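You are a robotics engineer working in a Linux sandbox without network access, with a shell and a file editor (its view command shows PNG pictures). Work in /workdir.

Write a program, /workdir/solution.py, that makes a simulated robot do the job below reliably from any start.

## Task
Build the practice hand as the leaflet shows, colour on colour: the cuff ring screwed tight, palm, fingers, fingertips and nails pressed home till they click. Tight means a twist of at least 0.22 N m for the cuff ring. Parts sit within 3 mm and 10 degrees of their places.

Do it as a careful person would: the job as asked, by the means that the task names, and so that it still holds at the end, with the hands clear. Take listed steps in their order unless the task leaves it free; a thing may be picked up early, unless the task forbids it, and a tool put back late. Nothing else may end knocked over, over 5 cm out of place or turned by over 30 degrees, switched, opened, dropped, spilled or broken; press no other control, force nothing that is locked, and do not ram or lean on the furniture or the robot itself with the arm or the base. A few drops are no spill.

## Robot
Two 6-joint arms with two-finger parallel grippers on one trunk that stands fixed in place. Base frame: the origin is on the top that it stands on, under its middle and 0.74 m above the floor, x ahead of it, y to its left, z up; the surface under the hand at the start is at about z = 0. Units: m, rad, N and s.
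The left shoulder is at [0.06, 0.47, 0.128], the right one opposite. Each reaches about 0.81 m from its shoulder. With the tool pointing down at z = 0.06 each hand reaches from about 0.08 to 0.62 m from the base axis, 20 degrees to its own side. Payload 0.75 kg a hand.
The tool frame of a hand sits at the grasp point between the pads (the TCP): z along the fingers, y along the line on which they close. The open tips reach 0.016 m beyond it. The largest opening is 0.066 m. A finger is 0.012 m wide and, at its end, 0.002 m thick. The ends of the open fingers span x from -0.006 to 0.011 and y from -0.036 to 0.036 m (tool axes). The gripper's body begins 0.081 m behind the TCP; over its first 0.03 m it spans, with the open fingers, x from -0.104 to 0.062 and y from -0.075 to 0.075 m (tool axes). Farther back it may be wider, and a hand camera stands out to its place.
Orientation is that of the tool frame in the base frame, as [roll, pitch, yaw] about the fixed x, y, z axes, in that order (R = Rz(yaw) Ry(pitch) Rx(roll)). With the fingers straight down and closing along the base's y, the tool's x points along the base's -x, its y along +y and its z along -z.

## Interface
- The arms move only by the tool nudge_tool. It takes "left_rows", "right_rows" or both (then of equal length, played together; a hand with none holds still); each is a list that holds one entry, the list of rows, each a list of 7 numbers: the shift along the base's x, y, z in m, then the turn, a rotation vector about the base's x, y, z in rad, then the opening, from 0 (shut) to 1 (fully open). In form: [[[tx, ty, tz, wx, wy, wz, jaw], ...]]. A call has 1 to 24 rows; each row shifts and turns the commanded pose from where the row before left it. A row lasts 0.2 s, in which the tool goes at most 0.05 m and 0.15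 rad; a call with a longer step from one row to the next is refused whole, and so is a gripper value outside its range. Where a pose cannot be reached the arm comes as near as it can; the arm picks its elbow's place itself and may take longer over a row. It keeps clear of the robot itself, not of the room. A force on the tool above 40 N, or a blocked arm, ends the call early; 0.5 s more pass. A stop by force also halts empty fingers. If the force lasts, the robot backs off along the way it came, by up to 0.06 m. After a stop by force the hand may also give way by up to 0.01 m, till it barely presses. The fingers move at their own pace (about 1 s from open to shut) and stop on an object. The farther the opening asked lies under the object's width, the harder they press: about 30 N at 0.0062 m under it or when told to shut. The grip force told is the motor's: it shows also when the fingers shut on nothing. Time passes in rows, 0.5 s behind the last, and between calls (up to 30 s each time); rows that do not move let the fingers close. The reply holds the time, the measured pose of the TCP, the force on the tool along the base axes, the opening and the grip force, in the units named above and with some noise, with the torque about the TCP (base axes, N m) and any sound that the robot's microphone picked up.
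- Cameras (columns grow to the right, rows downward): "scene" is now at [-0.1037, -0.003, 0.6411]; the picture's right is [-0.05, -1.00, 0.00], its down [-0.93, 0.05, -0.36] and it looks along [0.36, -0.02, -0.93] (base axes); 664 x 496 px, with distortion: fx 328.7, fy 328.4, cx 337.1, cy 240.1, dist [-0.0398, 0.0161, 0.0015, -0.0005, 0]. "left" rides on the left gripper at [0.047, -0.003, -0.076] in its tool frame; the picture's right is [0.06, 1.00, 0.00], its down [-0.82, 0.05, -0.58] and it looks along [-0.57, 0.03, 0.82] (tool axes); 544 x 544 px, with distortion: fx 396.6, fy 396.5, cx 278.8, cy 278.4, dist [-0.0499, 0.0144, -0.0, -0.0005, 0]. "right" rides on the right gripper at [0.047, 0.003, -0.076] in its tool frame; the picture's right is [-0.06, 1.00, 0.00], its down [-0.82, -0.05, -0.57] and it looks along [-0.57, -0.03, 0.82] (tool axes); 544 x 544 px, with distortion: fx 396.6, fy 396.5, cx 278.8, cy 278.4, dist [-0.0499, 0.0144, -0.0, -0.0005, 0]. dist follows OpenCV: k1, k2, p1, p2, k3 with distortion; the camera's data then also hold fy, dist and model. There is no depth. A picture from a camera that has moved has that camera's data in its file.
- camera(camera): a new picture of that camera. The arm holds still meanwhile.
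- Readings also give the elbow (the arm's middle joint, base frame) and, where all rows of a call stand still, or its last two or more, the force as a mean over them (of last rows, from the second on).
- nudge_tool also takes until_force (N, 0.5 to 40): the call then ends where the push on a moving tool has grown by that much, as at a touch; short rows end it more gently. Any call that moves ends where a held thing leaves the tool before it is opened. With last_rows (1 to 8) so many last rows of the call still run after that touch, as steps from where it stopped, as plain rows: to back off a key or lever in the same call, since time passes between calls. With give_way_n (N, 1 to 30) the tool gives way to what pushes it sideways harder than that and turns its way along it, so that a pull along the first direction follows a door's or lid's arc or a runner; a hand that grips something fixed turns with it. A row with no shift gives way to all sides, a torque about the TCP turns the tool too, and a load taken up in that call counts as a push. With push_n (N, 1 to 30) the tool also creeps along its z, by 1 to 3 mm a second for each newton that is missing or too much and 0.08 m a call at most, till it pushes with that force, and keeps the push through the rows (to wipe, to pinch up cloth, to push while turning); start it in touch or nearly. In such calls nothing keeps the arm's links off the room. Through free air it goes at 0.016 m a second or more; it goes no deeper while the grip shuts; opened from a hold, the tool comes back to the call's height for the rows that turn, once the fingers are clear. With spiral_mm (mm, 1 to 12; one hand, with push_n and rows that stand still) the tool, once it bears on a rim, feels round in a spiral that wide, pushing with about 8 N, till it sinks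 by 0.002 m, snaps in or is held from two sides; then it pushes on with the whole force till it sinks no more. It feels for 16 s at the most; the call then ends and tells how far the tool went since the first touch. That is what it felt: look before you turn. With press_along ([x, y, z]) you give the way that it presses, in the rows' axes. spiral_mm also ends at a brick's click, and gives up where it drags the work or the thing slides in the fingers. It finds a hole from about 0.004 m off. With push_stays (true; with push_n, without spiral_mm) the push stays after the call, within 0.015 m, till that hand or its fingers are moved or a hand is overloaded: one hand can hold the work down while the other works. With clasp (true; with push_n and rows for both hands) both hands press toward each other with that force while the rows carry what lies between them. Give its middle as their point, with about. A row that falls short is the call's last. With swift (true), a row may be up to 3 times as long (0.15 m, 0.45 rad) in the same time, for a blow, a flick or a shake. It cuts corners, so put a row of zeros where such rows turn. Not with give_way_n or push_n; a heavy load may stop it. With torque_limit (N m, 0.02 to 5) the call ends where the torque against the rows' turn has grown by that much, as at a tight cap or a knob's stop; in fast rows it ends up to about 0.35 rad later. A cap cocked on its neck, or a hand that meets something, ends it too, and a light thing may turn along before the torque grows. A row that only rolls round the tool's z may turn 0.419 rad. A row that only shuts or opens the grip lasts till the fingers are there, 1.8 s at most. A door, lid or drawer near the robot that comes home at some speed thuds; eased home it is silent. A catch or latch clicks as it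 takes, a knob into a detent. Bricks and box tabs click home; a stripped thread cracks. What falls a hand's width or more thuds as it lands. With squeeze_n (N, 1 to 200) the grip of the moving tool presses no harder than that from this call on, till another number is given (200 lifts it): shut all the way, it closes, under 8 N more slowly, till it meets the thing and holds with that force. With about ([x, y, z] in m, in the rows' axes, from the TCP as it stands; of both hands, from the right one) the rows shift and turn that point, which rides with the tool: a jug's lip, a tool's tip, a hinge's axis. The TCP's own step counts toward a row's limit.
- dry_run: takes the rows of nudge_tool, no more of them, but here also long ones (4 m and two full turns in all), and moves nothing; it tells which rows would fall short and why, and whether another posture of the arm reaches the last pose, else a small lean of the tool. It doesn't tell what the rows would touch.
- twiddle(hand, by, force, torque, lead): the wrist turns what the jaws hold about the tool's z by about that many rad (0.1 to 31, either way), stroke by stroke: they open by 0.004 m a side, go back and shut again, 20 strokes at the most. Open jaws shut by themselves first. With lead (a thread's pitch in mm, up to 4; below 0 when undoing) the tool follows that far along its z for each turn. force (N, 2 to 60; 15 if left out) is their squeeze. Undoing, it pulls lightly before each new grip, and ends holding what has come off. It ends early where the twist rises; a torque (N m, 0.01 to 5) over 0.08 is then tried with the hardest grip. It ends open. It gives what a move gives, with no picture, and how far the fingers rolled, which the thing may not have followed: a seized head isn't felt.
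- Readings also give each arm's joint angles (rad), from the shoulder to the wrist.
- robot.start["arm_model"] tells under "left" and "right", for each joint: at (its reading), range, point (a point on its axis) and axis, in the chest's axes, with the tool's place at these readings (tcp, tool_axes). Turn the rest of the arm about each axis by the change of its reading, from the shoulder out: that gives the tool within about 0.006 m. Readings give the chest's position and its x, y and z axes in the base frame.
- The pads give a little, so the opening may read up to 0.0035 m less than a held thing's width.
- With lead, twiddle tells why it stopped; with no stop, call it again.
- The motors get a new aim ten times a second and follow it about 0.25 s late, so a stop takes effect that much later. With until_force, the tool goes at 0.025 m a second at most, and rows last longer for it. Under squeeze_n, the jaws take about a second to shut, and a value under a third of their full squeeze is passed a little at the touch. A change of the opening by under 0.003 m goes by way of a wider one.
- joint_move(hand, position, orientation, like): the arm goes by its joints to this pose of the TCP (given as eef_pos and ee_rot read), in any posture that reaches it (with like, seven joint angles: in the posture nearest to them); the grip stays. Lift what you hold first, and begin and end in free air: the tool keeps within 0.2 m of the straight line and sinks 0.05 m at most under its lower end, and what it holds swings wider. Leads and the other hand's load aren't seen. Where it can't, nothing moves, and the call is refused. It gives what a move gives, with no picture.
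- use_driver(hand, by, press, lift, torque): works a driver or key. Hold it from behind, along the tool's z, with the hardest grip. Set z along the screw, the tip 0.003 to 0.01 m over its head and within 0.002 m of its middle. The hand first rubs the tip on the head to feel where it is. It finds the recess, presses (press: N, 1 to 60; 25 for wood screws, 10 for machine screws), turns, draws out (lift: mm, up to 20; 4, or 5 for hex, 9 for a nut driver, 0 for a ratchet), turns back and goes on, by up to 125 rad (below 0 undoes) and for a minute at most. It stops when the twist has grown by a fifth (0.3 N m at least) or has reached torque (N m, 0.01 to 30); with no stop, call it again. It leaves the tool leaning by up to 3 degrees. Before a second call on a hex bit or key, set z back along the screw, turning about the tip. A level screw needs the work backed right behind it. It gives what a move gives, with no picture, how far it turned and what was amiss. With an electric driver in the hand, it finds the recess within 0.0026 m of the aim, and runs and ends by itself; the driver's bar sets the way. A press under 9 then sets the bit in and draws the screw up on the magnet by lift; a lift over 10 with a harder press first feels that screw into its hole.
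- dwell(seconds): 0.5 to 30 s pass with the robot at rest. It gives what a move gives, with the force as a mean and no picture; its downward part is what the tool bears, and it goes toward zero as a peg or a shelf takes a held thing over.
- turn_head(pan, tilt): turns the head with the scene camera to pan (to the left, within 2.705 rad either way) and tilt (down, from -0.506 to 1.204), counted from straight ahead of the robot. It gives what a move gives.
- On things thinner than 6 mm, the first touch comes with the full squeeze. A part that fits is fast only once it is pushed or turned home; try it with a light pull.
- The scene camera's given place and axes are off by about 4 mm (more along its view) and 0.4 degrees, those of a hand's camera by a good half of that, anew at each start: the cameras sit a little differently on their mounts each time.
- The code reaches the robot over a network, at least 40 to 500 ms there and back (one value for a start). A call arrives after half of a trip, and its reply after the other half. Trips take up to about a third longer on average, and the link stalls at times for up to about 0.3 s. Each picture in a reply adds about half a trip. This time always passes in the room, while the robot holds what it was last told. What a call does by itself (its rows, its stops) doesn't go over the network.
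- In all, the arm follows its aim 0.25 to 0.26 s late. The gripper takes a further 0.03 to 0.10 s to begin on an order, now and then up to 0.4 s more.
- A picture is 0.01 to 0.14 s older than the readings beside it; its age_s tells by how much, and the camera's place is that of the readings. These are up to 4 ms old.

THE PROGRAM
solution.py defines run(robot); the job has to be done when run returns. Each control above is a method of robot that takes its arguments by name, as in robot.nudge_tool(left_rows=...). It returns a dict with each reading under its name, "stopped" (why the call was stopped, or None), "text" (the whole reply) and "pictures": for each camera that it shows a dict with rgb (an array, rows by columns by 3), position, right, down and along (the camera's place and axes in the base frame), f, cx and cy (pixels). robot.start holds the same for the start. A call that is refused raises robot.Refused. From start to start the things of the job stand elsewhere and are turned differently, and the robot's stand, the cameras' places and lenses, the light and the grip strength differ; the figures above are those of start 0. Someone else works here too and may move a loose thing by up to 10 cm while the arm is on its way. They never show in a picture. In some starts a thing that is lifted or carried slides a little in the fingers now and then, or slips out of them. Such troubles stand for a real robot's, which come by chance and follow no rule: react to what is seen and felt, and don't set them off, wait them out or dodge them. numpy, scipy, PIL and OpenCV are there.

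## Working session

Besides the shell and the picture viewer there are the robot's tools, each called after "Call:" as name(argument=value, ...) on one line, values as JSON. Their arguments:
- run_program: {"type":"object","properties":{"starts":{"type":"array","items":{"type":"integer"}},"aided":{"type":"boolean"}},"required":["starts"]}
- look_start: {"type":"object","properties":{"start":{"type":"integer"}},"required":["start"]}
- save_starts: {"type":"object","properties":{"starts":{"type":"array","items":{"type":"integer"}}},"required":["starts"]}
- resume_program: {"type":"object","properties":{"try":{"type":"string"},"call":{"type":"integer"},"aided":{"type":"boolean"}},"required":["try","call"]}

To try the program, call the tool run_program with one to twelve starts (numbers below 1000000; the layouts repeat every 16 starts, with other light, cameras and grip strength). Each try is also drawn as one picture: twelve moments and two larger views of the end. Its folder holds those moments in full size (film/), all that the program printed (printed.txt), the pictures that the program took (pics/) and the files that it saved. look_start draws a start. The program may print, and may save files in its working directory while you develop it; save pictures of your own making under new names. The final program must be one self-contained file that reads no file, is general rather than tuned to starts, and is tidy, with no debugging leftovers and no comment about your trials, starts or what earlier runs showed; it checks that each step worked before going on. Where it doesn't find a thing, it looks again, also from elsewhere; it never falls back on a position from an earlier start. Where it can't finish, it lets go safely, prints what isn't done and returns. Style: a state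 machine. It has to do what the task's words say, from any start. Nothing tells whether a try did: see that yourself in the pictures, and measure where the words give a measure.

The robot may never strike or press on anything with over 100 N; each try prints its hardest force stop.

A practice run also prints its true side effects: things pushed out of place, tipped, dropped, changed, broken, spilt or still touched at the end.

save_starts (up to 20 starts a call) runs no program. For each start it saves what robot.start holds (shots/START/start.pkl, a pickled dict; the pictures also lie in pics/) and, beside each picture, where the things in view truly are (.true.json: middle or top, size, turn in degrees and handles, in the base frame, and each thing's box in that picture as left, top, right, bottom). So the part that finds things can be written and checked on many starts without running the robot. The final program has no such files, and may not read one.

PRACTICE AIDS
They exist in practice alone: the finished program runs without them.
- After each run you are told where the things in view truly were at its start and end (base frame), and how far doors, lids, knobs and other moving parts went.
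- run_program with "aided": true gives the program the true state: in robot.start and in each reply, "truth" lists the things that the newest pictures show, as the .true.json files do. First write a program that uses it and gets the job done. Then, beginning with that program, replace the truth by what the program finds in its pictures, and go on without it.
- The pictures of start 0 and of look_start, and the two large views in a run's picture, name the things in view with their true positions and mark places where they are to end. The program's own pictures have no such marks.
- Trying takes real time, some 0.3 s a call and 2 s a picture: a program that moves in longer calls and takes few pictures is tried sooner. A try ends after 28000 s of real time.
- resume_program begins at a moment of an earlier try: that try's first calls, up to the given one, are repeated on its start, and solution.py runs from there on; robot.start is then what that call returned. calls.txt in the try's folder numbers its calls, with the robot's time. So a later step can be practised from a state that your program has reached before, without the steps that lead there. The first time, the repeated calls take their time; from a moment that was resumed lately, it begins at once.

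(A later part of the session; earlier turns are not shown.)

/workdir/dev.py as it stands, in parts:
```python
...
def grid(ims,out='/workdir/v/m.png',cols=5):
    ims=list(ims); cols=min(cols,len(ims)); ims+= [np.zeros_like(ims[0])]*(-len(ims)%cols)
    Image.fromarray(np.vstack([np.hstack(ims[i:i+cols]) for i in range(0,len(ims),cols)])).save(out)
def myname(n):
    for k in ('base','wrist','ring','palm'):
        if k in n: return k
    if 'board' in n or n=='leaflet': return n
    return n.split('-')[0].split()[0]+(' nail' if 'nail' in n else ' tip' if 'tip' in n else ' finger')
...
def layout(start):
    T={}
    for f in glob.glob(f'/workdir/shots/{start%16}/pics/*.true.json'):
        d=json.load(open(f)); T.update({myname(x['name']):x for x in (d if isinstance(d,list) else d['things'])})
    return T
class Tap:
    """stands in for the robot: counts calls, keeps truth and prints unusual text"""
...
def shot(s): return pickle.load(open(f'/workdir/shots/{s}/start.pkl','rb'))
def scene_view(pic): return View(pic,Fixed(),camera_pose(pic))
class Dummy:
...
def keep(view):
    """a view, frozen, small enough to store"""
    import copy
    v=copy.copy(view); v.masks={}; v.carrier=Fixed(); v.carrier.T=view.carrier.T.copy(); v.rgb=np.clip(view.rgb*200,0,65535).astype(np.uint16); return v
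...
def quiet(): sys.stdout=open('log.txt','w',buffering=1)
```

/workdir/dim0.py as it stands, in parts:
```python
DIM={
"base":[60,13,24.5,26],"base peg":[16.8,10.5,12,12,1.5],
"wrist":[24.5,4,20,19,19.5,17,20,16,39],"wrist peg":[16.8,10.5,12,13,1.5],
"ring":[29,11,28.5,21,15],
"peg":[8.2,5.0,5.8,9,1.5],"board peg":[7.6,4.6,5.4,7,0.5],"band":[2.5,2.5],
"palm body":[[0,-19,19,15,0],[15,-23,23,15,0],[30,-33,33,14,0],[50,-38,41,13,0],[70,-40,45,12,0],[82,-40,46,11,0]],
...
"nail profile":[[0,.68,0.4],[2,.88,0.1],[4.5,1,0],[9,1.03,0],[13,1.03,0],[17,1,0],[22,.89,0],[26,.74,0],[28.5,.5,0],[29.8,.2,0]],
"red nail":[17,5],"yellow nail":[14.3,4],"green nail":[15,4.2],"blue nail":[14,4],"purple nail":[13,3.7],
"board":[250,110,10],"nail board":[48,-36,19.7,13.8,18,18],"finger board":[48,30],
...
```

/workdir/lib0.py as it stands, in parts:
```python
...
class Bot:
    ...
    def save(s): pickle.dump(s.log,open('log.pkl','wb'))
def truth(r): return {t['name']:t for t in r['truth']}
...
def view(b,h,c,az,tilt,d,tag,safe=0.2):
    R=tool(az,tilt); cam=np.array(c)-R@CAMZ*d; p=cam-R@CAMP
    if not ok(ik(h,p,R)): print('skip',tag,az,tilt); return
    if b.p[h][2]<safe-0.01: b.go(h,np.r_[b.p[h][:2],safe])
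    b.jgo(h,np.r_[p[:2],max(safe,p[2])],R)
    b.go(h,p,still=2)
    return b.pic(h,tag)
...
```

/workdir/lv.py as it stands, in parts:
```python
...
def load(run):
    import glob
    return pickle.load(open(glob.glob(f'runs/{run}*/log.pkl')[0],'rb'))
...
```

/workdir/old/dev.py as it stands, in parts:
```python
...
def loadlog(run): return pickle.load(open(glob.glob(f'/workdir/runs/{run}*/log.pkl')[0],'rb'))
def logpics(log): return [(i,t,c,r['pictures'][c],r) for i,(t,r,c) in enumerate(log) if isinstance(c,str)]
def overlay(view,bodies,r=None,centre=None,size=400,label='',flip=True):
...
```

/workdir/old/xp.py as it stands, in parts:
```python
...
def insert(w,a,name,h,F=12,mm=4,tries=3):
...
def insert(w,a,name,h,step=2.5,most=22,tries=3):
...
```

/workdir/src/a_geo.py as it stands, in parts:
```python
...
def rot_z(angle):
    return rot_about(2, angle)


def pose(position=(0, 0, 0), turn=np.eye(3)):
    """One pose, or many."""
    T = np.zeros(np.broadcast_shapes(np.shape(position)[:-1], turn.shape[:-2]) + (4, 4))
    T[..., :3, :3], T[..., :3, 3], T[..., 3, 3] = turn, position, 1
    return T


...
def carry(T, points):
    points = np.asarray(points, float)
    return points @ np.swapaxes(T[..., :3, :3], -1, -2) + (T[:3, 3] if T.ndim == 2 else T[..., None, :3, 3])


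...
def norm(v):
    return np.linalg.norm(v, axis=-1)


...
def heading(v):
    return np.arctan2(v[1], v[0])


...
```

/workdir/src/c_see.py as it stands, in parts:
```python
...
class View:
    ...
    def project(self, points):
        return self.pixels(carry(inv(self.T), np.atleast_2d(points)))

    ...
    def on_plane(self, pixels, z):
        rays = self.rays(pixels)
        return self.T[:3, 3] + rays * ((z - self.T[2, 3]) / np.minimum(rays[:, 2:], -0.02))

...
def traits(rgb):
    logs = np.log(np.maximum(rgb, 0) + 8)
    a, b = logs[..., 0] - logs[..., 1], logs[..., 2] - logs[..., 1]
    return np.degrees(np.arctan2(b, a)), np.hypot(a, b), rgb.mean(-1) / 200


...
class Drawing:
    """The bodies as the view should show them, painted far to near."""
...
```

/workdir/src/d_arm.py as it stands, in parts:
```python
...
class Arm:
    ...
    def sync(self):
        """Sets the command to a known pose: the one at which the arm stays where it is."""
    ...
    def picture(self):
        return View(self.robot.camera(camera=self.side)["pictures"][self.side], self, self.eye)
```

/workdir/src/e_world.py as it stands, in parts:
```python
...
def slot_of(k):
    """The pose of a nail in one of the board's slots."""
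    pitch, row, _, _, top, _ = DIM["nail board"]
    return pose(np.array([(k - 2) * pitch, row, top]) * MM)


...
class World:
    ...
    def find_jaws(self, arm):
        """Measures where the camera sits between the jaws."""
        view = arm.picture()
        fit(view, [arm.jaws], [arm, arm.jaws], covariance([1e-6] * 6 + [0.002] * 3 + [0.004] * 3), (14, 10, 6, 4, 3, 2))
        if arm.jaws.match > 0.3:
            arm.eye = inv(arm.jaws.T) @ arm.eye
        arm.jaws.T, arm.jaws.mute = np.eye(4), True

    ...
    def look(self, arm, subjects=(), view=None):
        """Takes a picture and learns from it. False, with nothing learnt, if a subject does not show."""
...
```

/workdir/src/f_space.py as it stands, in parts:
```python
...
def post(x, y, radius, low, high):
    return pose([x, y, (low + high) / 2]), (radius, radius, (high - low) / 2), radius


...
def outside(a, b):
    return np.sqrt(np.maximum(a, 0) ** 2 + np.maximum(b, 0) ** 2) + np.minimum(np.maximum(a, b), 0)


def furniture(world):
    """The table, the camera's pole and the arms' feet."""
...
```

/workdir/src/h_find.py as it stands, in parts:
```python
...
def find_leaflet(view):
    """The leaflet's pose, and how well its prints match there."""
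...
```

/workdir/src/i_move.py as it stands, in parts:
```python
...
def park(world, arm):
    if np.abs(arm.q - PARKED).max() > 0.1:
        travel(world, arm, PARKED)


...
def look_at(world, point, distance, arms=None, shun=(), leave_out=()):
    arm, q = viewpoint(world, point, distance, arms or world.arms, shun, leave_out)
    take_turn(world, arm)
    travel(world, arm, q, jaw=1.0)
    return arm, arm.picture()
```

```bash
cd /workdir; cat >> src/h_find.py <<'E'


CELL = 0.002
GROUND = np.stack(np.meshgrid(np.arange(-0.12, 0.62, CELL), np.arange(-0.62, 0.62, CELL), indexing="ij"), -1)


def from_above(view, image, z):
    points = np.concatenate([GROUND, np.full(GROUND.shape[:2] + (1,), z)], -1)
    uv = view.project(points.reshape(-1, 3)).reshape(GROUND.shape).astype(np.float32)
    return cv2.remap(image.astype(np.float32), uv, None, cv2.INTER_LINEAR)


def find_slabs(view, world):
    """The poses of the base and of the two boards: dark shapes on the pale table, clear of the robot's feet."""
    dark = 2 * from_above(view, view.mask(DARK), 0.011) - 1
    for T, half, radius in furniture(world)[1:]:
        dark[norm(GROUND - T[:2, 3]) < radius] = -0.2
    patch = np.stack(np.meshgrid(*[np.arange(-78, 79) * CELL] * 2, indexing="ij"), -1)
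    found = []
    for half, radius in [(np.array(DIM["board"][:2]) * MM / 2, 0)] * 2 + [(np.zeros(2), DIM["base"][0] * MM)]:
        def gap_to(points, turn):
            return outside(*np.moveaxis(np.abs(points @ rot_z(turn)[:2, :2]) - half, -1, 0)) - radius

        best = (-9,)
        for turn in np.arange(0, 180, 180 if radius else 4) * DEG:
            d = gap_to(patch, turn)
            inside, around = (d < 0) & (d > -0.03), (d > 0.002) & (d < 0.014)
            pattern = (inside / inside.sum() - around / around.sum()).astype(np.float32)
            scores = cv2.filter2D(dark, -1, pattern, borderType=cv2.BORDER_CONSTANT) / 2
            at = np.unravel_index(scores.argmax(), scores.shape)
            best = max(best, (scores[at], turn, at))
        score, turn, at = best
        dark[gap_to(GROUND - GROUND[at], turn) < 0.002] = -1
        found.append((pose([*GROUND[at], 0], rot_z(turn)), score))
    return found


def tell_boards(view, poses):
    """The poses of the nail board and the finger board; the first is the one with a row of pale blocks."""
    light = cv2.dilate(view.rgb.max(-1), np.ones((3, 3), np.uint8))

    def paleness(T):
        blocks = [(T @ slot_of(k))[:3, 3] + x * T[:3, 0] for k in range(5) for x in (-0.009, 0.009)]
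        u, v = np.clip(view.project(np.array(blocks)), 0, view.size - 1).round().astype(int).T
        return np.median(light[v, u])

    options = [(a @ pose(turn=rot_z(turn)), b) for a, b in (poses, poses[::-1]) for turn in (0, np.pi)]
    return max(options, key=lambda option: paleness(option[0]))


def painted(view, things):
    """Where these things cover the picture."""
    return Drawing(view, things).ranks > 0 if things else np.zeros(view.size[::-1], bool)


def find_blobs(view, known, stuffs=(SKIN, GOLD), smallest=0.009):
    """Patches with the colour of a part that no known thing explains: each one's pixels, and its size in metres."""
    mask = np.max([view.mask(stuff) for stuff in stuffs], 0) > 0.5
    explained = cv2.dilate(painted(view, known).astype(np.uint8), np.ones((5, 5), np.uint8))
    mask = cv2.morphologyEx((mask & (explained == 0)).astype(np.uint8), cv2.MORPH_OPEN, np.ones((2, 2), np.uint8))
    count, labels, stats, middles = cv2.connectedComponentsWithStats(mask)
    strength, blobs = traits(view.rgb)[1], []
    for k in np.nonzero(stats[1:, 4] >= 12)[0] + 1:
        point = view.on_plane(middles[k], 0.02)[0]
        size = np.sqrt(stats[k, 4]) * carry(inv(view.T), point)[2] / view.f[0]
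        if smallest < size < 0.12 and -0.1 < point[0] < 0.6 and abs(point[1]) < 0.6:
            blob = (labels == k).astype(np.uint8)
            around = cv2.dilate(blob, np.ones((13, 13), np.uint8)) > cv2.dilate(blob, np.ones((5, 5), np.uint8))
            if np.median(strength[around]) < 0.5 * np.median(strength[blob > 0]):
                blobs.append((np.argwhere(blob)[:, ::-1], size))
    return blobs


def spot_of(view, blob):
    """Roughly where the thing behind a blob is."""
    pixels, size = blob
    return view.on_plane(pixels.mean(0), 0.02 if size < 0.055 else 0.04)[0]
E
cat > t.py <<'E'
from dev import *
L=pickle.load(open('leaflets.pkl','rb')); ims=[]
for s in range(16):
    t0=time.time(); st=shot(s); w=World(Dummy(st)); v=scene_view(st['pictures']['scene']); tr=layout(s)
    f=find_slabs(v,w); nb,fb=tell_boards(v,[f[0][0],f[1][0]])
    kn=[w.put('leaflet',L[s],STANDING)]*(s in(2,3,5,6,8,10,13))+[w.put('nail board',nb,STANDING)]
    kn=kn[:-1]
    B=find_blobs(v,kn); P=np.array([spot_of(v,b) for b in B])
    miss=[(n,round(norm(P[:,:2]-t['centre'][:2]).min()*1e3)) for n,t in tr.items() if n!='base' and 'nail' not in n]
    nl=[(n,(carry(inv(nb),t['centre'])*1e3).round()[:2]) for n,t in tr.items() if n in('blue nail','yellow nail')]
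    print(s,np.array([x[1] for x in f]),(f[2][0][:2,3]-tr['base']['centre'][:2])*1e3,nl,len(B),[m for m in miss if m[1]>12],round(time.time()-t0,1))
    im=np.clip(v.rgb,0,255).astype(np.uint8)
    for b in B: cv2.circle(im,tuple(b[0].mean(0).astype(int)),int(b[1]*500),(0,255,0),1)
    ims.append(cv2.resize(im,(498,372),interpolation=cv2.INTER_AREA))
grid(ims,cols=4)
E
python3 t.py
```

```text
0 [0.83 0.8  0.96] [ 3. -2.] [('yellow nail', array([ 93., -41.])), ('blue nail', array([-99., -41.]))] 19 [('ring', 19)] 0.8
1 [0.89 0.81 0.95] [6. 0.] [('yellow nail', array([ 96., -46.])), ('blue nail', array([-97., -41.]))] 16 [('palm', 13)] 0.8
2 [0.8  0.68 0.74] [-6. -4.] [('yellow nail', array([540., -94.])), ('blue nail', array([349., -78.]))] 16 [('wrist', 16), ('ring', 182)] 0.7
3 [0.85 0.81 0.96] [4. 2.] [('yellow nail', array([101., -44.])), ('blue nail', array([-91., -37.]))] 15 [('ring', 26)] 0.7
4 [0.88 0.84 0.98] [-5. -2.] [('yellow nail', array([ 98., -31.])), ('blue nail', array([-94., -28.]))] 21 [('ring', 19), ('red finger', 15), ('blue tip', 16)] 0.7
5 [0.85 0.82 0.91] [6. 2.] [('yellow nail', array([100., -38.])), ('blue nail', array([-92., -44.]))] 14 [] 0.7
6 [0.85 0.84 0.98] [-1.  0.] [('yellow nail', array([103., -35.])), ('blue nail', array([-90., -37.]))] 14 [('ring', 27)] 0.7
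7 [0.9  0.74 0.98] [-6.  3.] [('yellow nail', array([102., -29.])), ('blue nail', array([-90., -30.]))] 20 [('ring', 15)] 0.8
8 [0.86 0.83 0.96] [-1. -3.] [] 14 [('wrist', 13), ('ring', 25), ('palm', 22), ('red tip', 13), ('yellow finger', 13), ('finger board', 20)] 0.7
9 [0.89 0.77 0.98] [-1.  1.] [('yellow nail', array([ 98., -39.])), ('blue nail', array([-94., -33.]))] 18 [] 0.8
10 [0.87 0.81 0.92] [-2. -3.] [('yellow nail', array([ 93., -35.])), ('blue nail', array([-99., -30.]))] 15 [('wrist', 13), ('ring', 15), ('palm', 33)] 0.7
11 [0.87 0.8  0.97] [0. 0.] [('yellow nail', array([ 98., -36.])), ('blue nail', array([-94., -31.]))] 21 [('ring', 19), ('palm', 39), ('red tip', 13)] 0.8
12 [0.93 0.85 0.97] [-2.  3.] [('yellow nail', array([101., -29.])), ('blue nail', array([-91., -32.]))] 22 [('palm', 43)] 0.8
13 [0.79 0.74 0.96] [ 4. -2.] [('yellow nail', array([ 98., -36.])), ('blue nail', array([-94., -38.]))] 15 [('green finger', 14)] 0.8
14 [0.89 0.74 0.98] [3. 3.] [('yellow nail', array([ 99., -45.])), ('blue nail', array([-93., -37.]))] 22 [('ring', 18)] 0.7
15 [0.86 0.82 0.97] [-11.   2.] [('yellow nail', array([107., -19.])), ('blue nail', array([-85., -25.]))] 19 [('wrist', 15), ('ring', 33), ('red finger', 17), ('red tip', 19), ('yellow finger', 13), ('yellow tip', 21), ('blue finger', 14)] 0.7
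```

View /workdir/v/m.png

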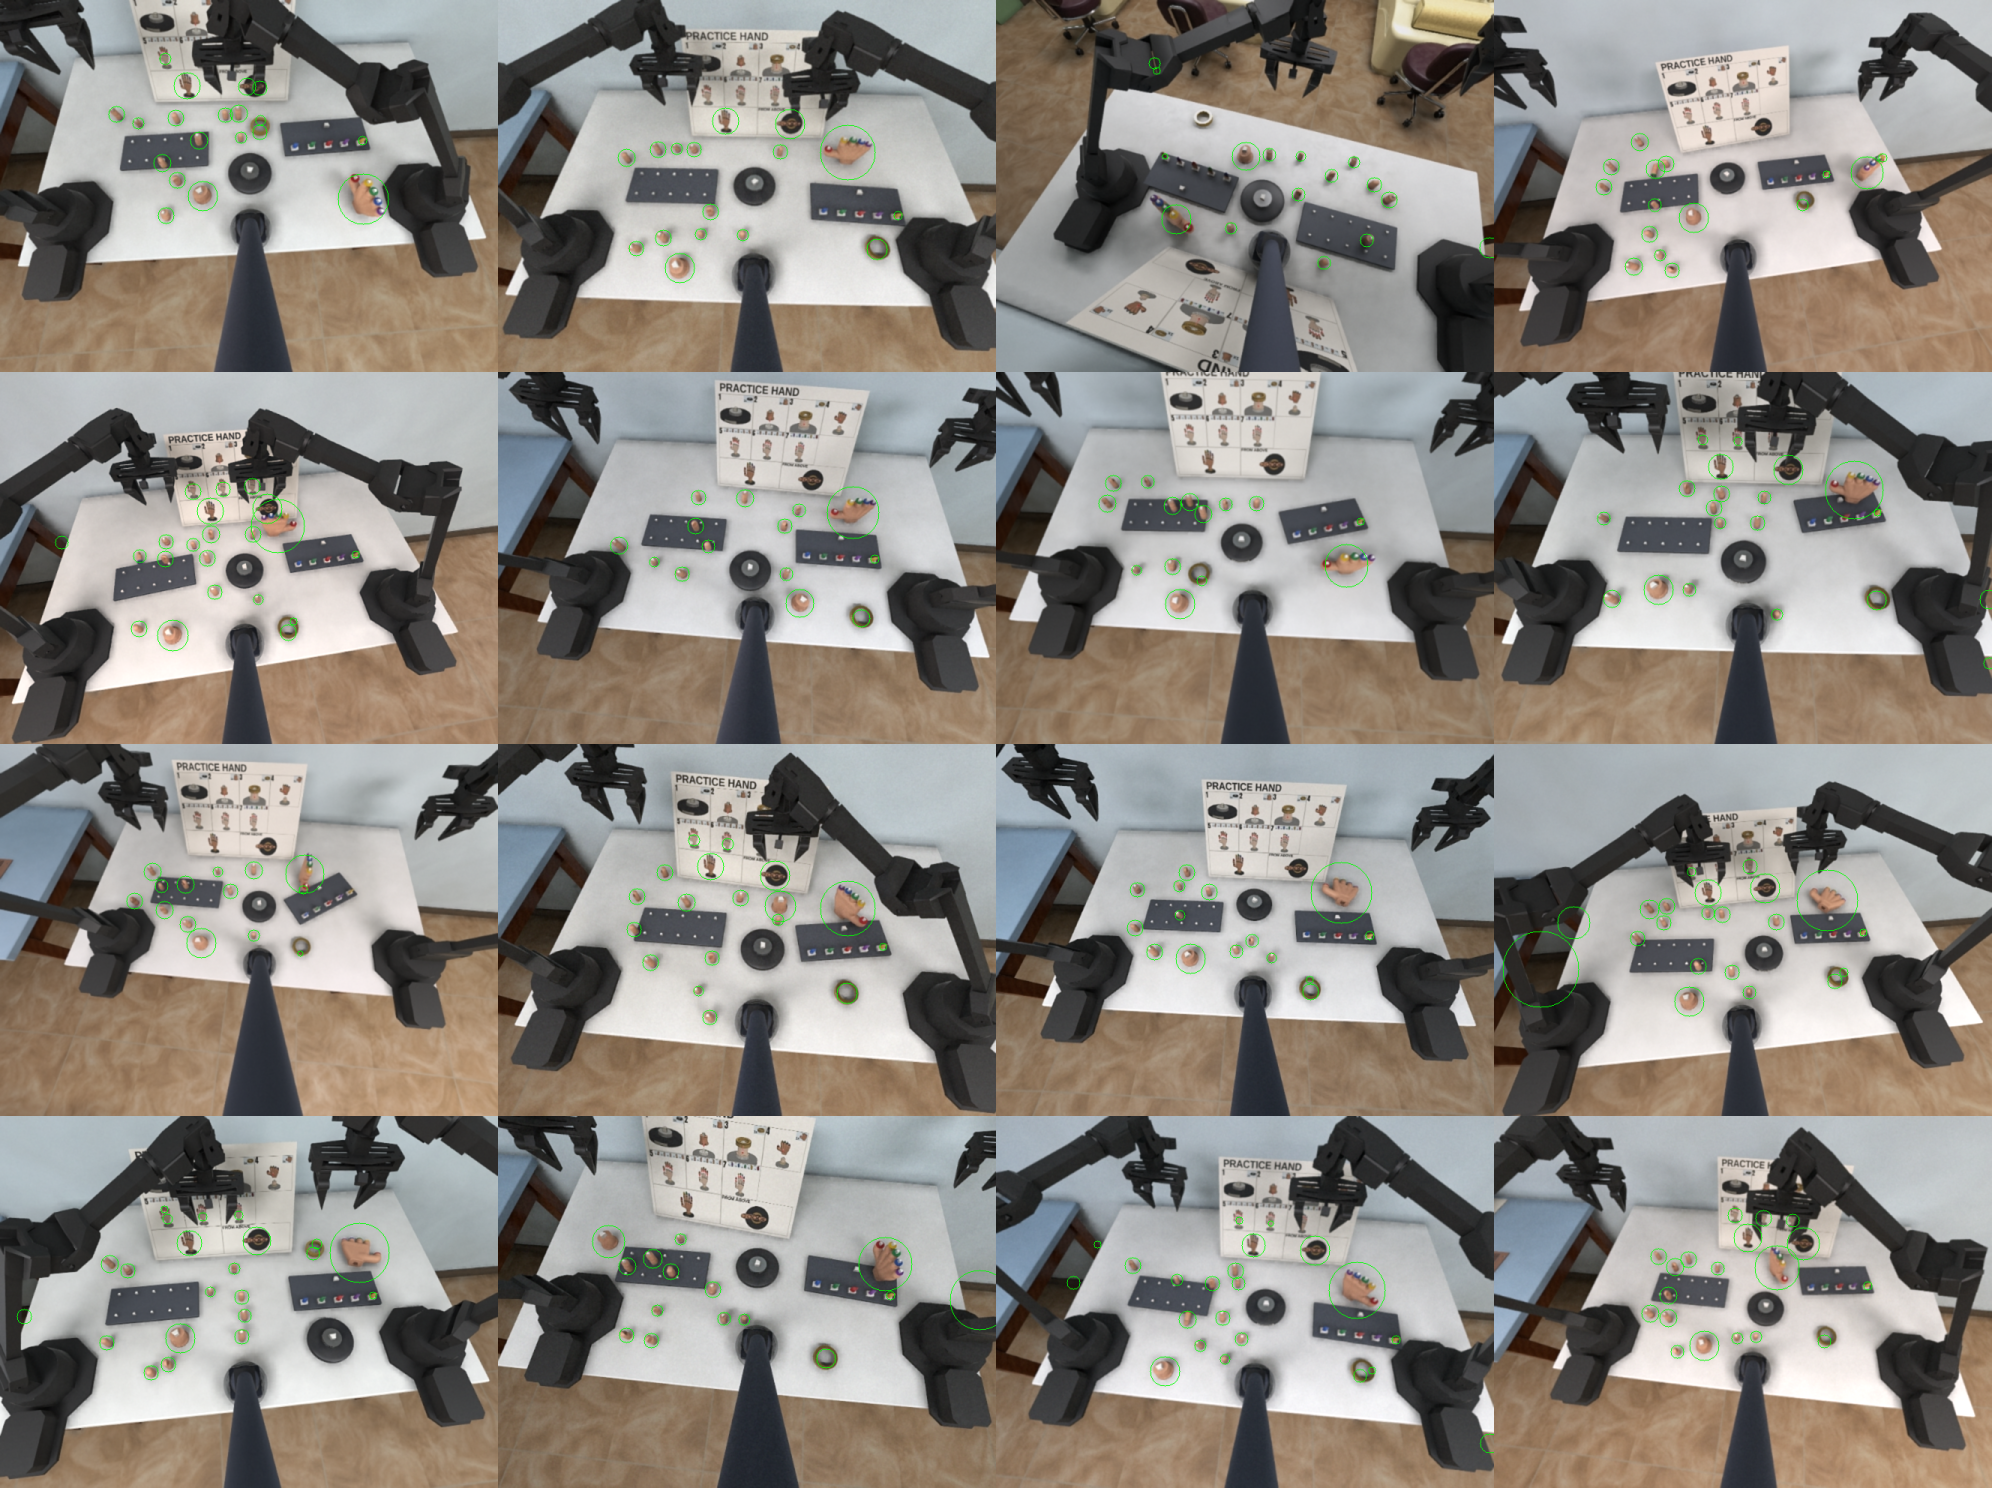

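Call:
save_starts(starts=[18,34,50,66,16,17,19,20,21,22,23,24,25,26,27,28,29,30,31])

```text
shots/18: start.pkl, pics/000_scene.true.json, pics/000_right.true.json, pics/000_left.true.json
shots/34: start.pkl, pics/000_scene.true.json, pics/000_right.true.json, pics/000_left.true.json
shots/50: start.pkl, pics/000_scene.true.json, pics/000_right.true.json, pics/000_left.true.json
shots/66: start.pkl, pics/000_scene.true.json, pics/000_right.true.json, pics/000_left.true.json
shots/16: start.pkl, pics/000_scene.true.json, pics/000_right.true.json, pics/000_left.true.json
shots/17: start.pkl, pics/000_scene.true.json, pics/000_right.true.json, pics/000_left.true.json
shots/19: start.pkl, pics/000_scene.true.json, pics/000_right.true.json, pics/000_left.true.json
shots/20: start.pkl, pics/000_scene.true.json, pics/000_right.true.json, pics/000_left.true.json
shots/21: start.pkl, pics/000_scene.true.json, pics/000_right.true.json, pics/000_left.true.json
shots/22: start.pkl, pics/000_scene.true.json, pics/000_right.true.json, pics/000_left.true.json
shots/23: start.pkl, pics/000_scene.true.json, pics/000_right.true.json, pics/000_left.true.json
shots/24: start.pkl, pics/000_scene.true.json, pics/000_right.true.json, pics/000_left.true.json
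shots/25: start.pkl, pics/000_scene.true.json, pics/000_right.true.json, pics/000_left.true.json
shots/26: start.pkl, pics/000_scene.true.json, pics/000_right.true.json, pics/000_left.true.json
shots/27: start.pkl, pics/000_scene.true.json, pics/000_right.true.json, pics/000_left.true.json
shots/28: start.pkl, pics/000_scene.true.json, pics/000_right.true.json, pics/000_left.true.json
shots/29: start.pkl, pics/000_scene.true.json, pics/000_right.true.json, pics/000_left.true.json
shots/30: start.pkl, pics/000_scene.true.json, pics/000_right.true.json, pics/000_left.true.json
shots/31: start.pkl, pics/000_scene.true.json, pics/000_right.true.json, pics/000_left.true.json
```

```bash
cd /workdir; cat > t.py <<'E'
from dev import *
ims=[]
for s in (2,18,34,50,66,16,17,19,20,21,22,23,24,25,26,27,28,29,30,31,3,6,8,15):
    v=scene_view(shot(s)['pictures']['scene']); tr=layout(s)
    for n in ('ring','wrist'):
        c=v.project(tr[n]['centre'])[0]; M=np.array([[3,0,80-3*c[0]],[0,3,80-3*c[1]]],float)
        im=cv2.warpAffine(np.clip(v.rgb,0,255).astype(np.uint8),M,(160,160),flags=cv2.INTER_CUBIC); cv2.putText(im,str(s),(2,12),0,.45,(255,0,0)); ims.append(im)
grid(ims,cols=12); a=np.array(Image.open('v/m.png'))
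b=np.hstack([cv2.resize(shot(s)['pictures'][c]['rgb'],(480,400),interpolation=cv2.INTER_AREA) for s,c in((18,'scene'),(34,'scene'),(2,'left'),(2,'right'))])
Image.fromarray(np.vstack([a,b])).save('v/m.png')
for s in (2,18,34): print({k:(t['centre'],t['yaw']) for k,t in {myname(x['name']):x for f in glob.glob(f'shots/{s}/pics/*scene.true.json') for x in (lambda d:d if isinstance(d,list) else d['things'])(json.load(open(f)))}.items() if k in('base','ring','palm','red tip')})
E
python3 t.py
```

```text
{'base': ([0.128, 0.052, 0.019], 1.0), 'ring': ([0.342, 0.307, 0.008], -101.0), 'palm': ([0.01, 0.251, 0.055], 69.0), 'red tip': ([0.262, -0.235, 0.018], 112.0)}
{'base': ([0.128, 0.052, 0.019], 1.0), 'ring': ([0.342, 0.307, 0.008], -101.0), 'palm': ([0.01, 0.251, 0.055], 69.0), 'red tip': ([0.262, -0.235, 0.018], 112.0)}
{'base': ([0.128, 0.052, 0.019], 1.0), 'ring': ([0.342, 0.307, 0.008], -101.0), 'palm': ([0.01, 0.251, 0.055], 69.0), 'red tip': ([0.262, -0.235, 0.018], 112.0)}
```

View /workdir/v/m.png

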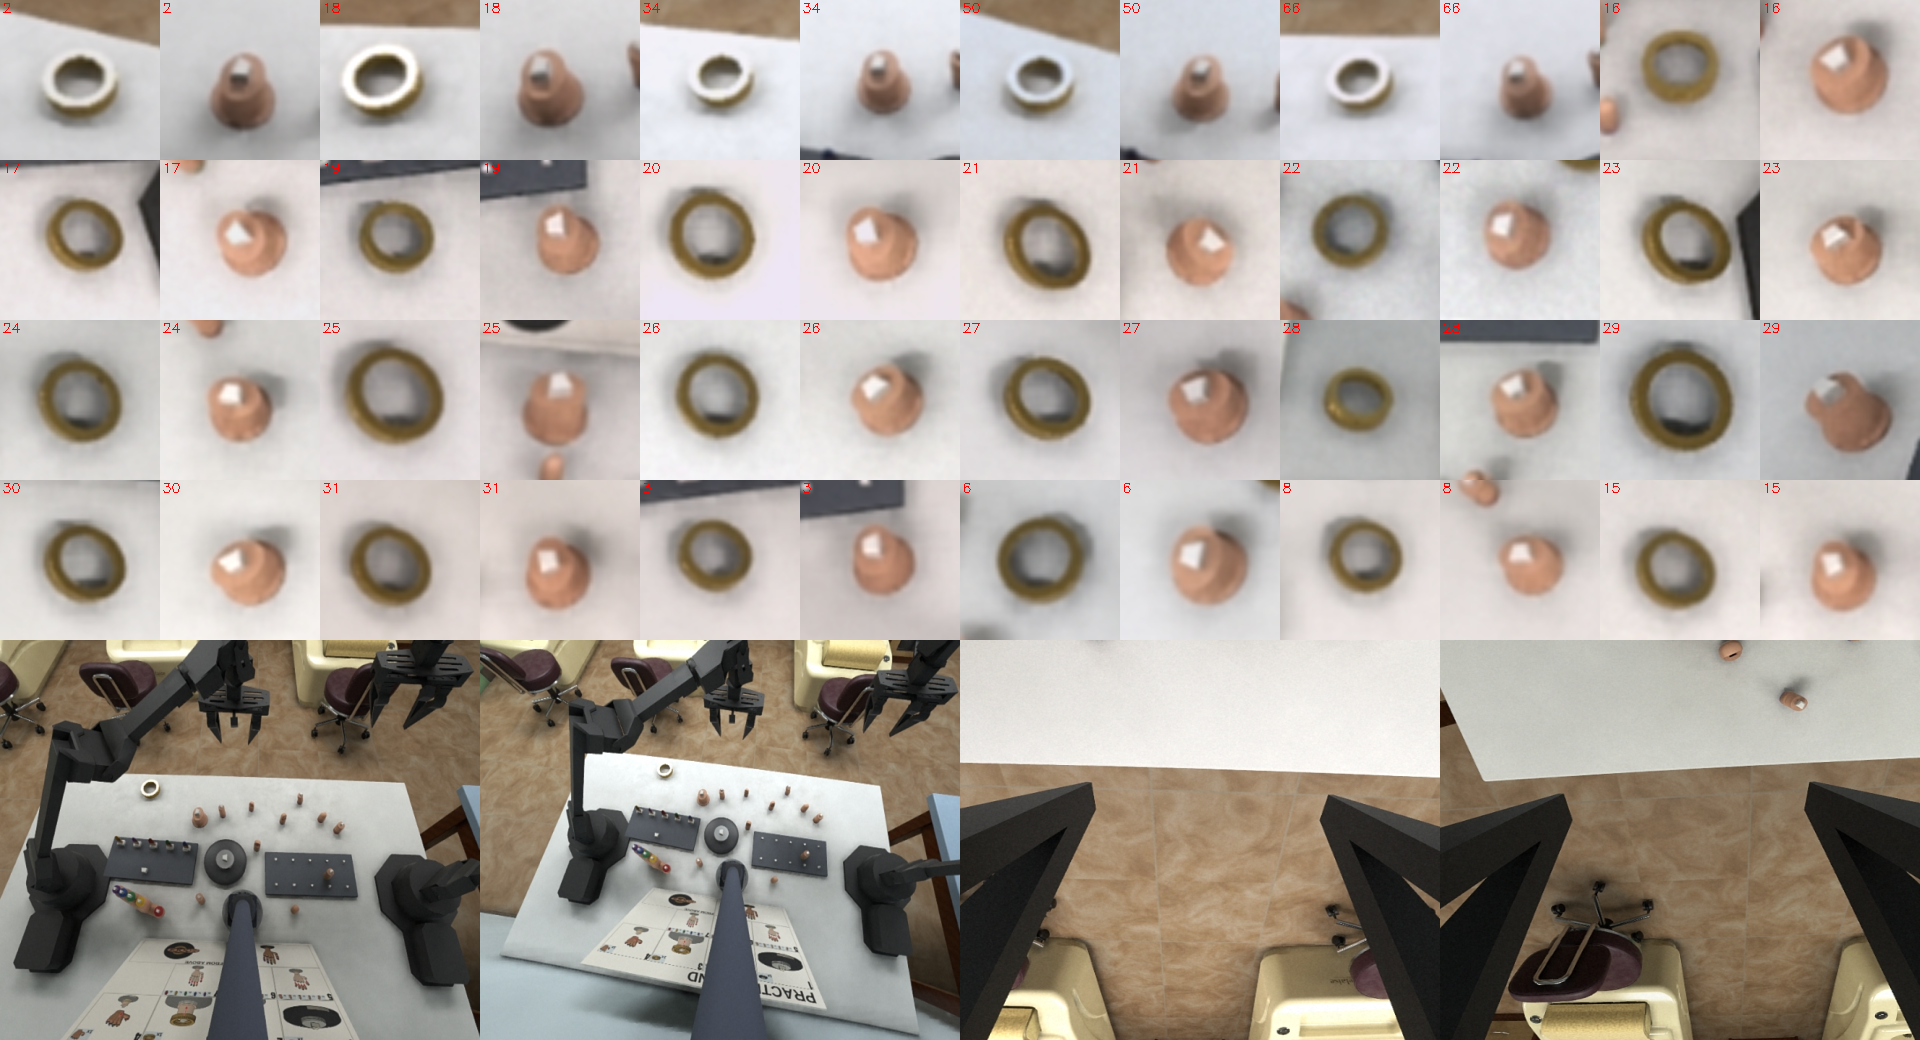

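```bash
cd /workdir; python3 - <<'E'
p='src/h_find.py'; s=open(p).read()
a=s.index('def find_blobs')
s=s[:a]+'''def find_blobs(view, known):
    """Colourful patches on the table that no known thing explains: each one's pixels, and its size in metres."""
    _, strength, light = traits(view.rgb)
    mask = (view.mask(SKIN) > 0.5) | (strength > 0.36) & (light > 0.06)
    explained = cv2.dilate(painted(view, known).astype(np.uint8), np.ones((5, 5), np.uint8))
    mask = cv2.morphologyEx((mask & (explained == 0)).astype(np.uint8), cv2.MORPH_OPEN, np.ones((2, 2), np.uint8))
    count, labels, stats, middles = cv2.connectedComponentsWithStats(mask)
    blobs = []
    for k in np.nonzero(stats[1:, 4] >= 12)[0] + 1:
        point = view.on_plane(middles[k], 0.02)[0]
        size = np.sqrt(stats[k, 4]) * carry(inv(view.T), point)[2] / view.f[0]
        if 0.008 < size < 0.12 and -0.1 < point[0] < 0.58 and abs(point[1]) < 0.52:
            blob = (labels == k).astype(np.uint8)
            around = cv2.dilate(blob, np.ones((13, 13), np.uint8)) > cv2.dilate(blob, np.ones((5, 5), np.uint8))
            if np.percentile(strength[around], 65) < 0.55 * np.median(strength[blob > 0]):
                blobs.append(Blob(np.argwhere(blob)[:, ::-1], size, point))
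    return blobs
'''
s=s.replace('def painted(','Blob = namedtuple("Blob", "pixels size point")\n\n\ndef painted(')
open(p,'w').write(s)
E
cat > t.py <<'E'
from dev import *
ims=[]
for s in [2,18,34,50,66,3,6,8,10,15,16,17,19,20,21,22,23,24,25,26,27,28,29,30,31]:
    st=shot(s); w=World(Dummy(st)); v=scene_view(st['pictures']['scene']); tr=layout(s)
    f=find_slabs(v,w); nb,fb=tell_boards(v,[f[0][0],f[1][0]])
    B=find_blobs(v,[]); P=np.array([b.point for b in B])
    miss=[(n,round(norm(P[:,:2]-t['centre'][:2]).min()*1e3)) for n,t in tr.items() if n!='base' and 'nail' not in n and 'board' not in n]
    nl=[(carry(inv(nb),t['centre'])*1e3).round()[:2] for n,t in tr.items() if n in('blue nail',)]
    print(s,np.array([x[1] for x in f]),(f[2][0][:2,3]-tr['base']['centre'][:2])*1e3,nl,len(B),[m for m in miss if m[1]>16])
E
python3 t.py
```

```text
2 [0.8  0.68 0.74] [-6. -4.] [array([349., -78.])] 20 []
18 [0.79 0.62 0.68] [-4. 10.] [array([337., -78.])] 20 []
34 [0.84 0.78 0.85] [2. 0.] [array([-89., -39.])] 15 [('ring', 203)]
50 [0.83 0.73 0.78] [-6.  0.] [array([-90., -45.])] 18 []
66 [0.8  0.73 0.82] [-6. -2.] [array([-90., -45.])] 16 [('ring', 208)]
3 [0.85 0.81 0.96] [4. 2.] [array([-91., -37.])] 22 []
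6 [0.85 0.84 0.98] [-1.  0.] [array([-90., -37.])] 21 []
8 [0.86 0.83 0.96] [-1. -3.] [] 17 [('ring', 19)]
10 [0.87 0.81 0.92] [-2. -3.] [array([-99., -30.])] 23 [('palm', 19)]
15 [0.86 0.82 0.97] [-11.   2.] [array([-85., -25.])] 21 [('ring', 20), ('red finger', 17), ('red tip', 19), ('yellow tip', 21)]
16 [0.83 0.76 0.97] [ 9. -2.] [array([-96., -47.])] 21 [('palm', 20)]
17 [0.9  0.83 0.96] [ 0. -2.] [array([-99., -37.])] 20 [('palm', 25)]
19 [0.87 0.83 0.96] [2. 0.] [array([-91., -39.])] 22 []
20 [0.9  0.84 0.97] [1. 6.] [array([-86., -36.])] 20 []
21 [0.85 0.81 0.94] [-4. -4.] [array([-98., -36.])] 21 [('palm', 25)]
22 [0.85 0.84 0.98] [ 5. 10.] [array([-81., -44.])] 20 []
23 [0.89 0.73 0.98] [-2. -3.] [array([-96., -33.])] 21 [('palm', 36)]
24 [0.84 0.83 0.95] [-3.  1.] [] 17 []
25 [0.89 0.76 0.98] [1. 3.] [array([-91., -36.])] 22 [('palm', 17)]
26 [0.89 0.83 0.95] [0. 1.] [array([-93., -34.])] 21 []
27 [0.87 0.75 0.96] [ 2. -2.] [array([-100.,  -36.])] 21 []
28 [0.89 0.84 0.97] [2. 3.] [array([-91., -38.])] 23 [('palm', 18)]
29 [0.82 0.72 0.95] [-2.  0.] [array([-94., -36.])] 21 [('palm', 26)]
30 [0.89 0.75 0.96] [-5. -1.] [array([-97., -29.])] 23 [('palm', 18)]
31 [0.87 0.83 0.98] [-9.  6.] [array([-82., -30.])] 20 [('ring', 18)]
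```

```bash
cd /workdir; python3 - <<'E'
p='src/h_find.py'; s=open(p).read()
a=s.index('def tell_boards'); b=s.index('Blob = ')
s=s[:a]+'''def tell_boards(view, poses):
    """The poses of the nail board and the finger board; the first is the one that has a side without pegs."""
    specks = cv2.morphologyEx(view.rgb.min(-1), cv2.MORPH_TOPHAT, np.ones((11, 11), np.uint8))
    specks = cv2.dilate(specks, np.ones((5, 5), np.uint8))
    pitch, row = DIM["finger board"]
    pegs = np.array([(k * pitch, row, 14) for k in range(-2, 3)]) * MM

    def dotted(T):
        u, v = np.clip(view.project(carry(T, pegs)), 0, view.size - 1).round().astype(int).T
        return np.median(specks[v, u])

    options = [(a @ pose(turn=rot_z(turn)), b) for a, b in (poses, poses[::-1]) for turn in (0, np.pi)]
    return min(options, key=lambda option: dotted(option[0]))


'''+s[b:]
s=s.replace('''    mask = (view.mask(SKIN) > 0.5) | (strength > 0.36) & (light > 0.06)
''','''    thin = cv2.morphologyEx(light, cv2.MORPH_BLACKHAT, np.ones((9, 9), np.uint8)) > 0.25
    mask = (view.mask(SKIN) > 0.5) | (strength > np.where(thin, 0.16, 0.36)) & (light > 0.06)
''')
open(p,'w').write(s)
E
python3 t.py | cut -c1-150
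```

```text
2 [0.8  0.68 0.74] [-6. -4.] [array([-86., -49.])] 22 []
18 [0.79 0.62 0.68] [-4. 10.] [array([-96., -49.])] 22 []
34 [0.84 0.78 0.85] [2. 0.] [array([-89., -39.])] 19 []
50 [0.83 0.73 0.78] [-6.  0.] [array([-90., -45.])] 20 []
66 [0.8  0.73 0.82] [-6. -2.] [array([-90., -45.])] 18 []
3 [0.85 0.81 0.96] [4. 2.] [array([-91., -37.])] 22 []
6 [0.85 0.84 0.98] [-1.  0.] [array([-90., -37.])] 20 []
8 [0.86 0.83 0.96] [-1. -3.] [] 17 [('palm', 23)]
10 [0.87 0.81 0.92] [-2. -3.] [array([-99., -30.])] 23 [('palm', 19)]
15 [0.86 0.82 0.97] [-11.   2.] [array([-85., -25.])] 22 [('ring', 18), ('red finger', 17), ('red tip', 19), ('yellow tip', 21)]
16 [0.83 0.76 0.97] [ 9. -2.] [array([-96., -47.])] 21 [('palm', 21)]
17 [0.9  0.83 0.96] [ 0. -2.] [array([-99., -37.])] 20 [('palm', 28)]
19 [0.87 0.83 0.96] [2. 0.] [array([-91., -39.])] 21 []
20 [0.9  0.84 0.97] [1. 6.] [array([-86., -36.])] 21 [('palm', 19)]
21 [0.85 0.81 0.94] [-4. -4.] [array([-98., -36.])] 21 [('palm', 27)]
22 [0.85 0.84 0.98] [ 5. 10.] [array([-81., -44.])] 21 []
23 [0.89 0.73 0.98] [-2. -3.] [array([-96., -33.])] 21 [('palm', 38)]
24 [0.84 0.83 0.95] [-3.  1.] [] 17 [('palm', 20)]
25 [0.89 0.76 0.98] [1. 3.] [array([-91., -36.])] 21 [('palm', 17)]
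26 [0.89 0.83 0.95] [0. 1.] [array([-93., -34.])] 20 []
27 [0.87 0.75 0.96] [ 2. -2.] [array([-100.,  -36.])] 21 []
28 [0.89 0.84 0.97] [2. 3.] [array([-91., -38.])] 23 [('palm', 18)]
29 [0.82 0.72 0.95] [-2.  0.] [array([-94., -36.])] 23 [('palm', 27)]
30 [0.89 0.75 0.96] [-5. -1.] [array([-97., -29.])] 23 [('palm', 18)]
31 [0.87 0.83 0.98] [-9.  6.] [array([-82., -30.])] 20 [('ring', 18)]
```

```bash
cd /workdir; cat > solution.py <<'E'
import sys; sys.path.insert(0,'/workdir')
from dev import *
def run(robot):
    quiet()
    r=Tap(robot); w=World(r)
    for a in w.arms: w.find_jaws(a); a.sync()
    w.strangers=[(pose([.6,0,.1]),(.15,.4,.1),0)]
    for a in sorted(w.arms,key=lambda a:-abs(a.T[1,3])): park(w,a)
    pic=r.camera(camera='scene')['pictures']['scene']; v=scene_view(pic); T,sc=find_leaflet(v); print('leaflet',T[:3,3],sc)
    data=dict(scene=pic,leaflet=T,views=[],truth=r.truth,start=robot.start)
    w.put('leaflet',T,STANDING)
    f=find_slabs(v,w); nb,fb=tell_boards(v,[f[0][0],f[1][0]])
    w.put('base',f[2][0]@pose(turn=rot_z(r.truth['base']['yaw']*DEG)),STANDING*[.8,.8,1,1,1,.3]); w.put('nail board',nb,STANDING*[.8,.8,1,1,1,.3]); w.put('finger board',fb,STANDING*[.8,.8,1,1,1,.3])
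    B=find_blobs(v,[w['leaflet']]); B=[b for b in B if min(norm((nb@slot_of(k))[:2,3]-b.point[:2]) for k in range(5))>.025 or b.size>.04]
    w.strangers=[post(*b.point[:2],*((.025,0,.06) if b.size<.055 else (.07,0,.115))) for b in B]
    def snap(n,p,arms=None,shun=(),d=.15):
        try: a,v=look_at(w,p,d,arms,shun)
        except Trouble as e: print('TROUBLE',n,e); return 0
        raw=a.T; ok=w.look(a,[w[n]] if n in w.things else [],v)
        print(r.n,n,a.side,ok,[(t.name,round(float(t.match),2)) for t in w.bodies[:-1]],gap(a.T,raw)*U,a.q,'t',round(r.clock)); data['views'].append(dict(name=n,side=a.side,view=keep(v),things={k:x.place for k,x in w.things.items()},width=a.width,point=p,q=a.q))
        return heading(v.T[:3,2])
    try:
        for a in w.arms:
            b=[snap('base',w['base'].middle,[a],d=.22)]; snap('base',w['base'].middle,[a],b,d=.17)
            if (nb[1,3]>0)==(a.side=='left'):
                for k in (1,3): snap('nail board',(nb@slot_of(k))[:3,3],[a],d=.17)
            P=[b for b in B if (b.point[1]>0)==(a.side=='left')]
            while P:
                b=P.pop(int(np.argmin([norm(b.point-a.T[:3,3]) for b in P])))
                snap('blob',b.point+[0,0,.02*(b.size>.055)],d=.22 if b.size>.055 else .15)
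    finally:
        data['final']={k:x.place for k,x in w.things.items()}; data['offsets']=[a.offsets for a in w.arms]; print([a.offsets/DEG for a in w.arms])
        pickle.dump(data,open('data.pkl','wb'))
    sys.stdout=sys.__stdout__; print(open('log.txt').read().count('TROUBLE'),'troubles',r.n,'calls, leaflet',round(sc,2))
E
```

```text
(no output)
```

Call:
run_program(starts=[2], aided=true)

```text
start 2: the program ran to its end; ended at 114 s after 60 calls; force stops 0; side effects: none; picture: runs/025_start2/film.png
truly, at the start (base frame, m): practice hand base middle [0.128, 0.052, 0.019], turned 1.0 degrees; wrist piece middle [0.248, 0.138, 0.025], turned 176.0 degrees; cuff ring middle [0.342, 0.307, 0.008], turned -101.0 degrees; palm piece middle [0.01, 0.251, 0.055], turned 69.0 degrees; red-banded finger middle [0.231, -0.282, 0.019], turned 123.0 degrees; red-banded fingertip middle [0.262, -0.235, 0.018], turned 112.0 degrees; red nail tip middle [0.165, 0.259, 0.03], turned 87.0 degrees; yellow-banded finger middle [0.096, -0.228, 0.035], turned -65.0 degrees; yellow-banded fingertip middle [0.014, -0.135, 0.02], turned 50.0 degrees; yellow nail tip middle [0.169, 0.355, 0.03], turned 87.0 degrees; green-banded finger middle [0.029, 0.109, 0.027], turned 41.0 degrees; green-banded fingertip middle [0.169, -0.037, 0.022], turned -103.0 degrees; green nail tip middle [0.162, 0.211, 0.03], turned 87.0 degrees; blue-banded finger middle [0.266, 0.069, 0.026], turned 66.0 degrees; blue-banded fingertip middle [0.251, -0.114, 0.021], turned -71.0 degrees; blue nail tip middle [0.16, 0.164, 0.03], turned 87.0 degrees
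truly, at the end (base frame, m): practice hand base middle [0.128, 0.052, 0.019], turned 1.0 degrees; wrist piece middle [0.248, 0.138, 0.025], turned 176.0 degrees; cuff ring middle [0.342, 0.307, 0.008], turned -101.0 degrees; palm piece middle [0.01, 0.251, 0.055], turned 69.0 degrees; red-banded finger middle [0.231, -0.282, 0.019], turned 123.0 degrees; red-banded fingertip middle [0.262, -0.235, 0.018], turned 112.0 degrees; red nail tip middle [0.165, 0.259, 0.03], turned 87.0 degrees; yellow-banded finger middle [0.096, -0.228, 0.035], turned -65.0 degrees; yellow-banded fingertip middle [0.014, -0.135, 0.02], turned 50.0 degrees; yellow nail tip middle [0.169, 0.355, 0.03], turned 87.0 degrees; green-banded finger middle [0.029, 0.109, 0.027], turned 41.0 degrees; green-banded fingertip middle [0.169, -0.037, 0.022], turned -103.0 degrees; green nail tip middle [0.162, 0.211, 0.03], turned 87.0 degrees; blue-banded finger middle [0.266, 0.069, 0.026], turned 66.0 degrees; blue-banded fingertip middle [0.251, -0.114, 0.021], turned -71.0 degrees; blue nail tip middle [0.16, 0.164, 0.03], turned 87.0 degrees
0 troubles 60 calls, leaflet 0.47
```

```bash
cd /workdir; cat runs/024*/log.txt | cut -c1-220
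```

```text
cat: 'runs/024*/log.txt': No such file or directory
```

```bash
cd /workdir; ls runs | tail -4; cat runs/025*/log.txt | cut -c1-220
```

```text
021_start8
022_start1
023_start1
025_start2
leaflet [-0.13  0.33  0.  ] 0.4727782905101776
9 base left True [('base', 0.92), ('nail board', 0.44), ('finger board', 0.88)] [-8.9  -5.57 -0.56 -0.49 -0.27 -1.1 ] [-1.19  0.13  1.74 -0.17  1.23  1.31] t 17
12 base left True [('leaflet', 0.0), ('base', 0.69), ('nail board', 0.0)] [ 3.68  1.11  1.17  0.07 -0.16 -0.26] [-1.45  0.53  1.28  0.04  1.52 -2.87] t 25
14 nail board left False [('leaflet', 0.0), ('base', 0.0), ('nail board', 0.38)] [0. 0. 0. 0. 0. 0.] [-1.33  0.06  1.98  0.06  1.27 -2.78] t 27
16 nail board left False [('nail board', 0.44)] [0. 0. 0. 0. 0. 0.] [-1.24 -0.23  2.3   0.08  1.24 -2.69] t 29
20 blob left True [('leaflet', 0.0), ('nail board', 0.55)] [ 0.2  -0.41 -0.4  -0.1   0.07 -0.27] [-1.39 -0.45  2.54 -0.16  1.15  2.15] t 40
22 blob left True [('leaflet', 0.0), ('nail board', 0.54)] [ 0.72  0.79 -0.33  0.03 -0.09 -0.04] [-1.54 -0.21  2.34 -0.18  1.1   2.01] t 42
24 blob left True [('base', 0.66), ('nail board', 0.0), ('finger board', 0.34)] [-1.03 -3.93  0.58 -0.26  0.14  0.17] [-1.57 -0.    2.11 -0.11  0.9   0.55] t 47
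26 blob left True [('leaflet', 0.0)] [0. 0. 0. 0. 0. 0.] [-1.82  0.02  2.09 -0.17  0.95  1.02] t 50
29 blob left True [('base', 0.84), ('nail board', 0.0)] [-0.71  0.52 -0.28 -0.13  0.08 -0.12] [-1.15  0.02  2.09  0.1   0.9  -0.54] t 56
31 blob left True [('base', 0.33), ('finger board', 0.0)] [-0.05  0.35 -1.03  0.18  0.07  0.04] [-1.1   0.21  1.82  0.02  0.96 -0.1 ] t 58
33 blob left True [('nail board', 0.0)] [0. 0. 0. 0. 0. 0.] [-0.83  0.01  2.1   0.18  1.11 -1.99] t 64
36 blob left True [('base', 0.88), ('nail board', 0.0)] [-0.24  0.35 -0.23  0.19 -0.16 -0.17] [-0.32 -0.01  2.11 -0.2   1.03  1.49] t 71
39 base right True [('leaflet', 0.0), ('base', 0.85), ('nail board', 0.53), ('finger board', 0.38)] [-4.46  0.03 -2.11 -0.88  1.54 -1.93] [ 1.3   0.34  1.43  0.13  1.25 -0.83] t 80
   [41 nudge_tool] right hand out of reach, approached as far as the arm can: row 3 (row 3: the arm would meet the robot's body; short by 0.005 m and 0.017 rad)
42 base right True [('base', 0.73), ('nail board', 0.0), ('finger board', 0.0)] [ 1.95 -0.83 -0.6  -0.35  0.09 -0.11] [ 1.69  0.65  1.12 -0.4   1.42  1.75] t 87
44 blob right True [('base', 0.98), ('finger board', 0.69)] [ 2.76 -0.73  1.15  0.43  0.04  0.23] [ 1.42  0.52  1.33 -0.13  1.42  2.48] t 90
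46 blob right True [('finger board', 0.0)] [0. 0. 0. 0. 0. 0.] [ 1.25  0.52  1.31 -0.21  1.3   1.63] t 93
48 blob right True [('finger board', 0.64)] [-0.14  0.42  1.1   0.15  0.06  0.02] [ 1.18  0.37  1.55 -0.11  1.36  2.59] t 96
50 blob right True [('finger board', 0.0)] [0. 0. 0. 0. 0. 0.] [ 1.03  0.26  1.73 -0.19  1.23  2.12] t 99
52 blob right True [('finger board', 0.0)] [-0.16  0.13 -0.09  0.05  0.03  0.  ] [ 1.07  0.01  2.07 -0.18  1.14  2.17] t 101
54 blob right True [('finger board', 0.0)] [0. 0. 0. 0. 0. 0.] [ 1.14 -0.3   2.4  -0.23  1.02  1.57] t 104
56 blob right True [('base', 0.82), ('finger board', 0.67)] [ 0.   -1.92 -0.74  0.03 -0.01 -0.07] [ 1.43 -0.53  2.59 -0.02  0.88  0.01] t 108
58 blob right True [('leaflet', 0.0), ('base', 0.78), ('nail board', 0.51), ('finger board', 0.52)] [-0.59 -1.21 -0.64 -0.14 -0.03 -0.02] [ 1.73 -0.17  2.3  -0.01  0.82 -0.04] t 111
60 blob right True [('leaflet', 0.0)] [0. 0. 0. 0. 0. 0.] [ 1.86  0.12  1.93  0.09  0.93 -0.67] t 114
[array([-0.48,  0.1 , -0.22,  0.24, -0.52,  0.72]), array([-0.63,  0.33,  0.02,  1.22,  0.44,  0.79])]
```

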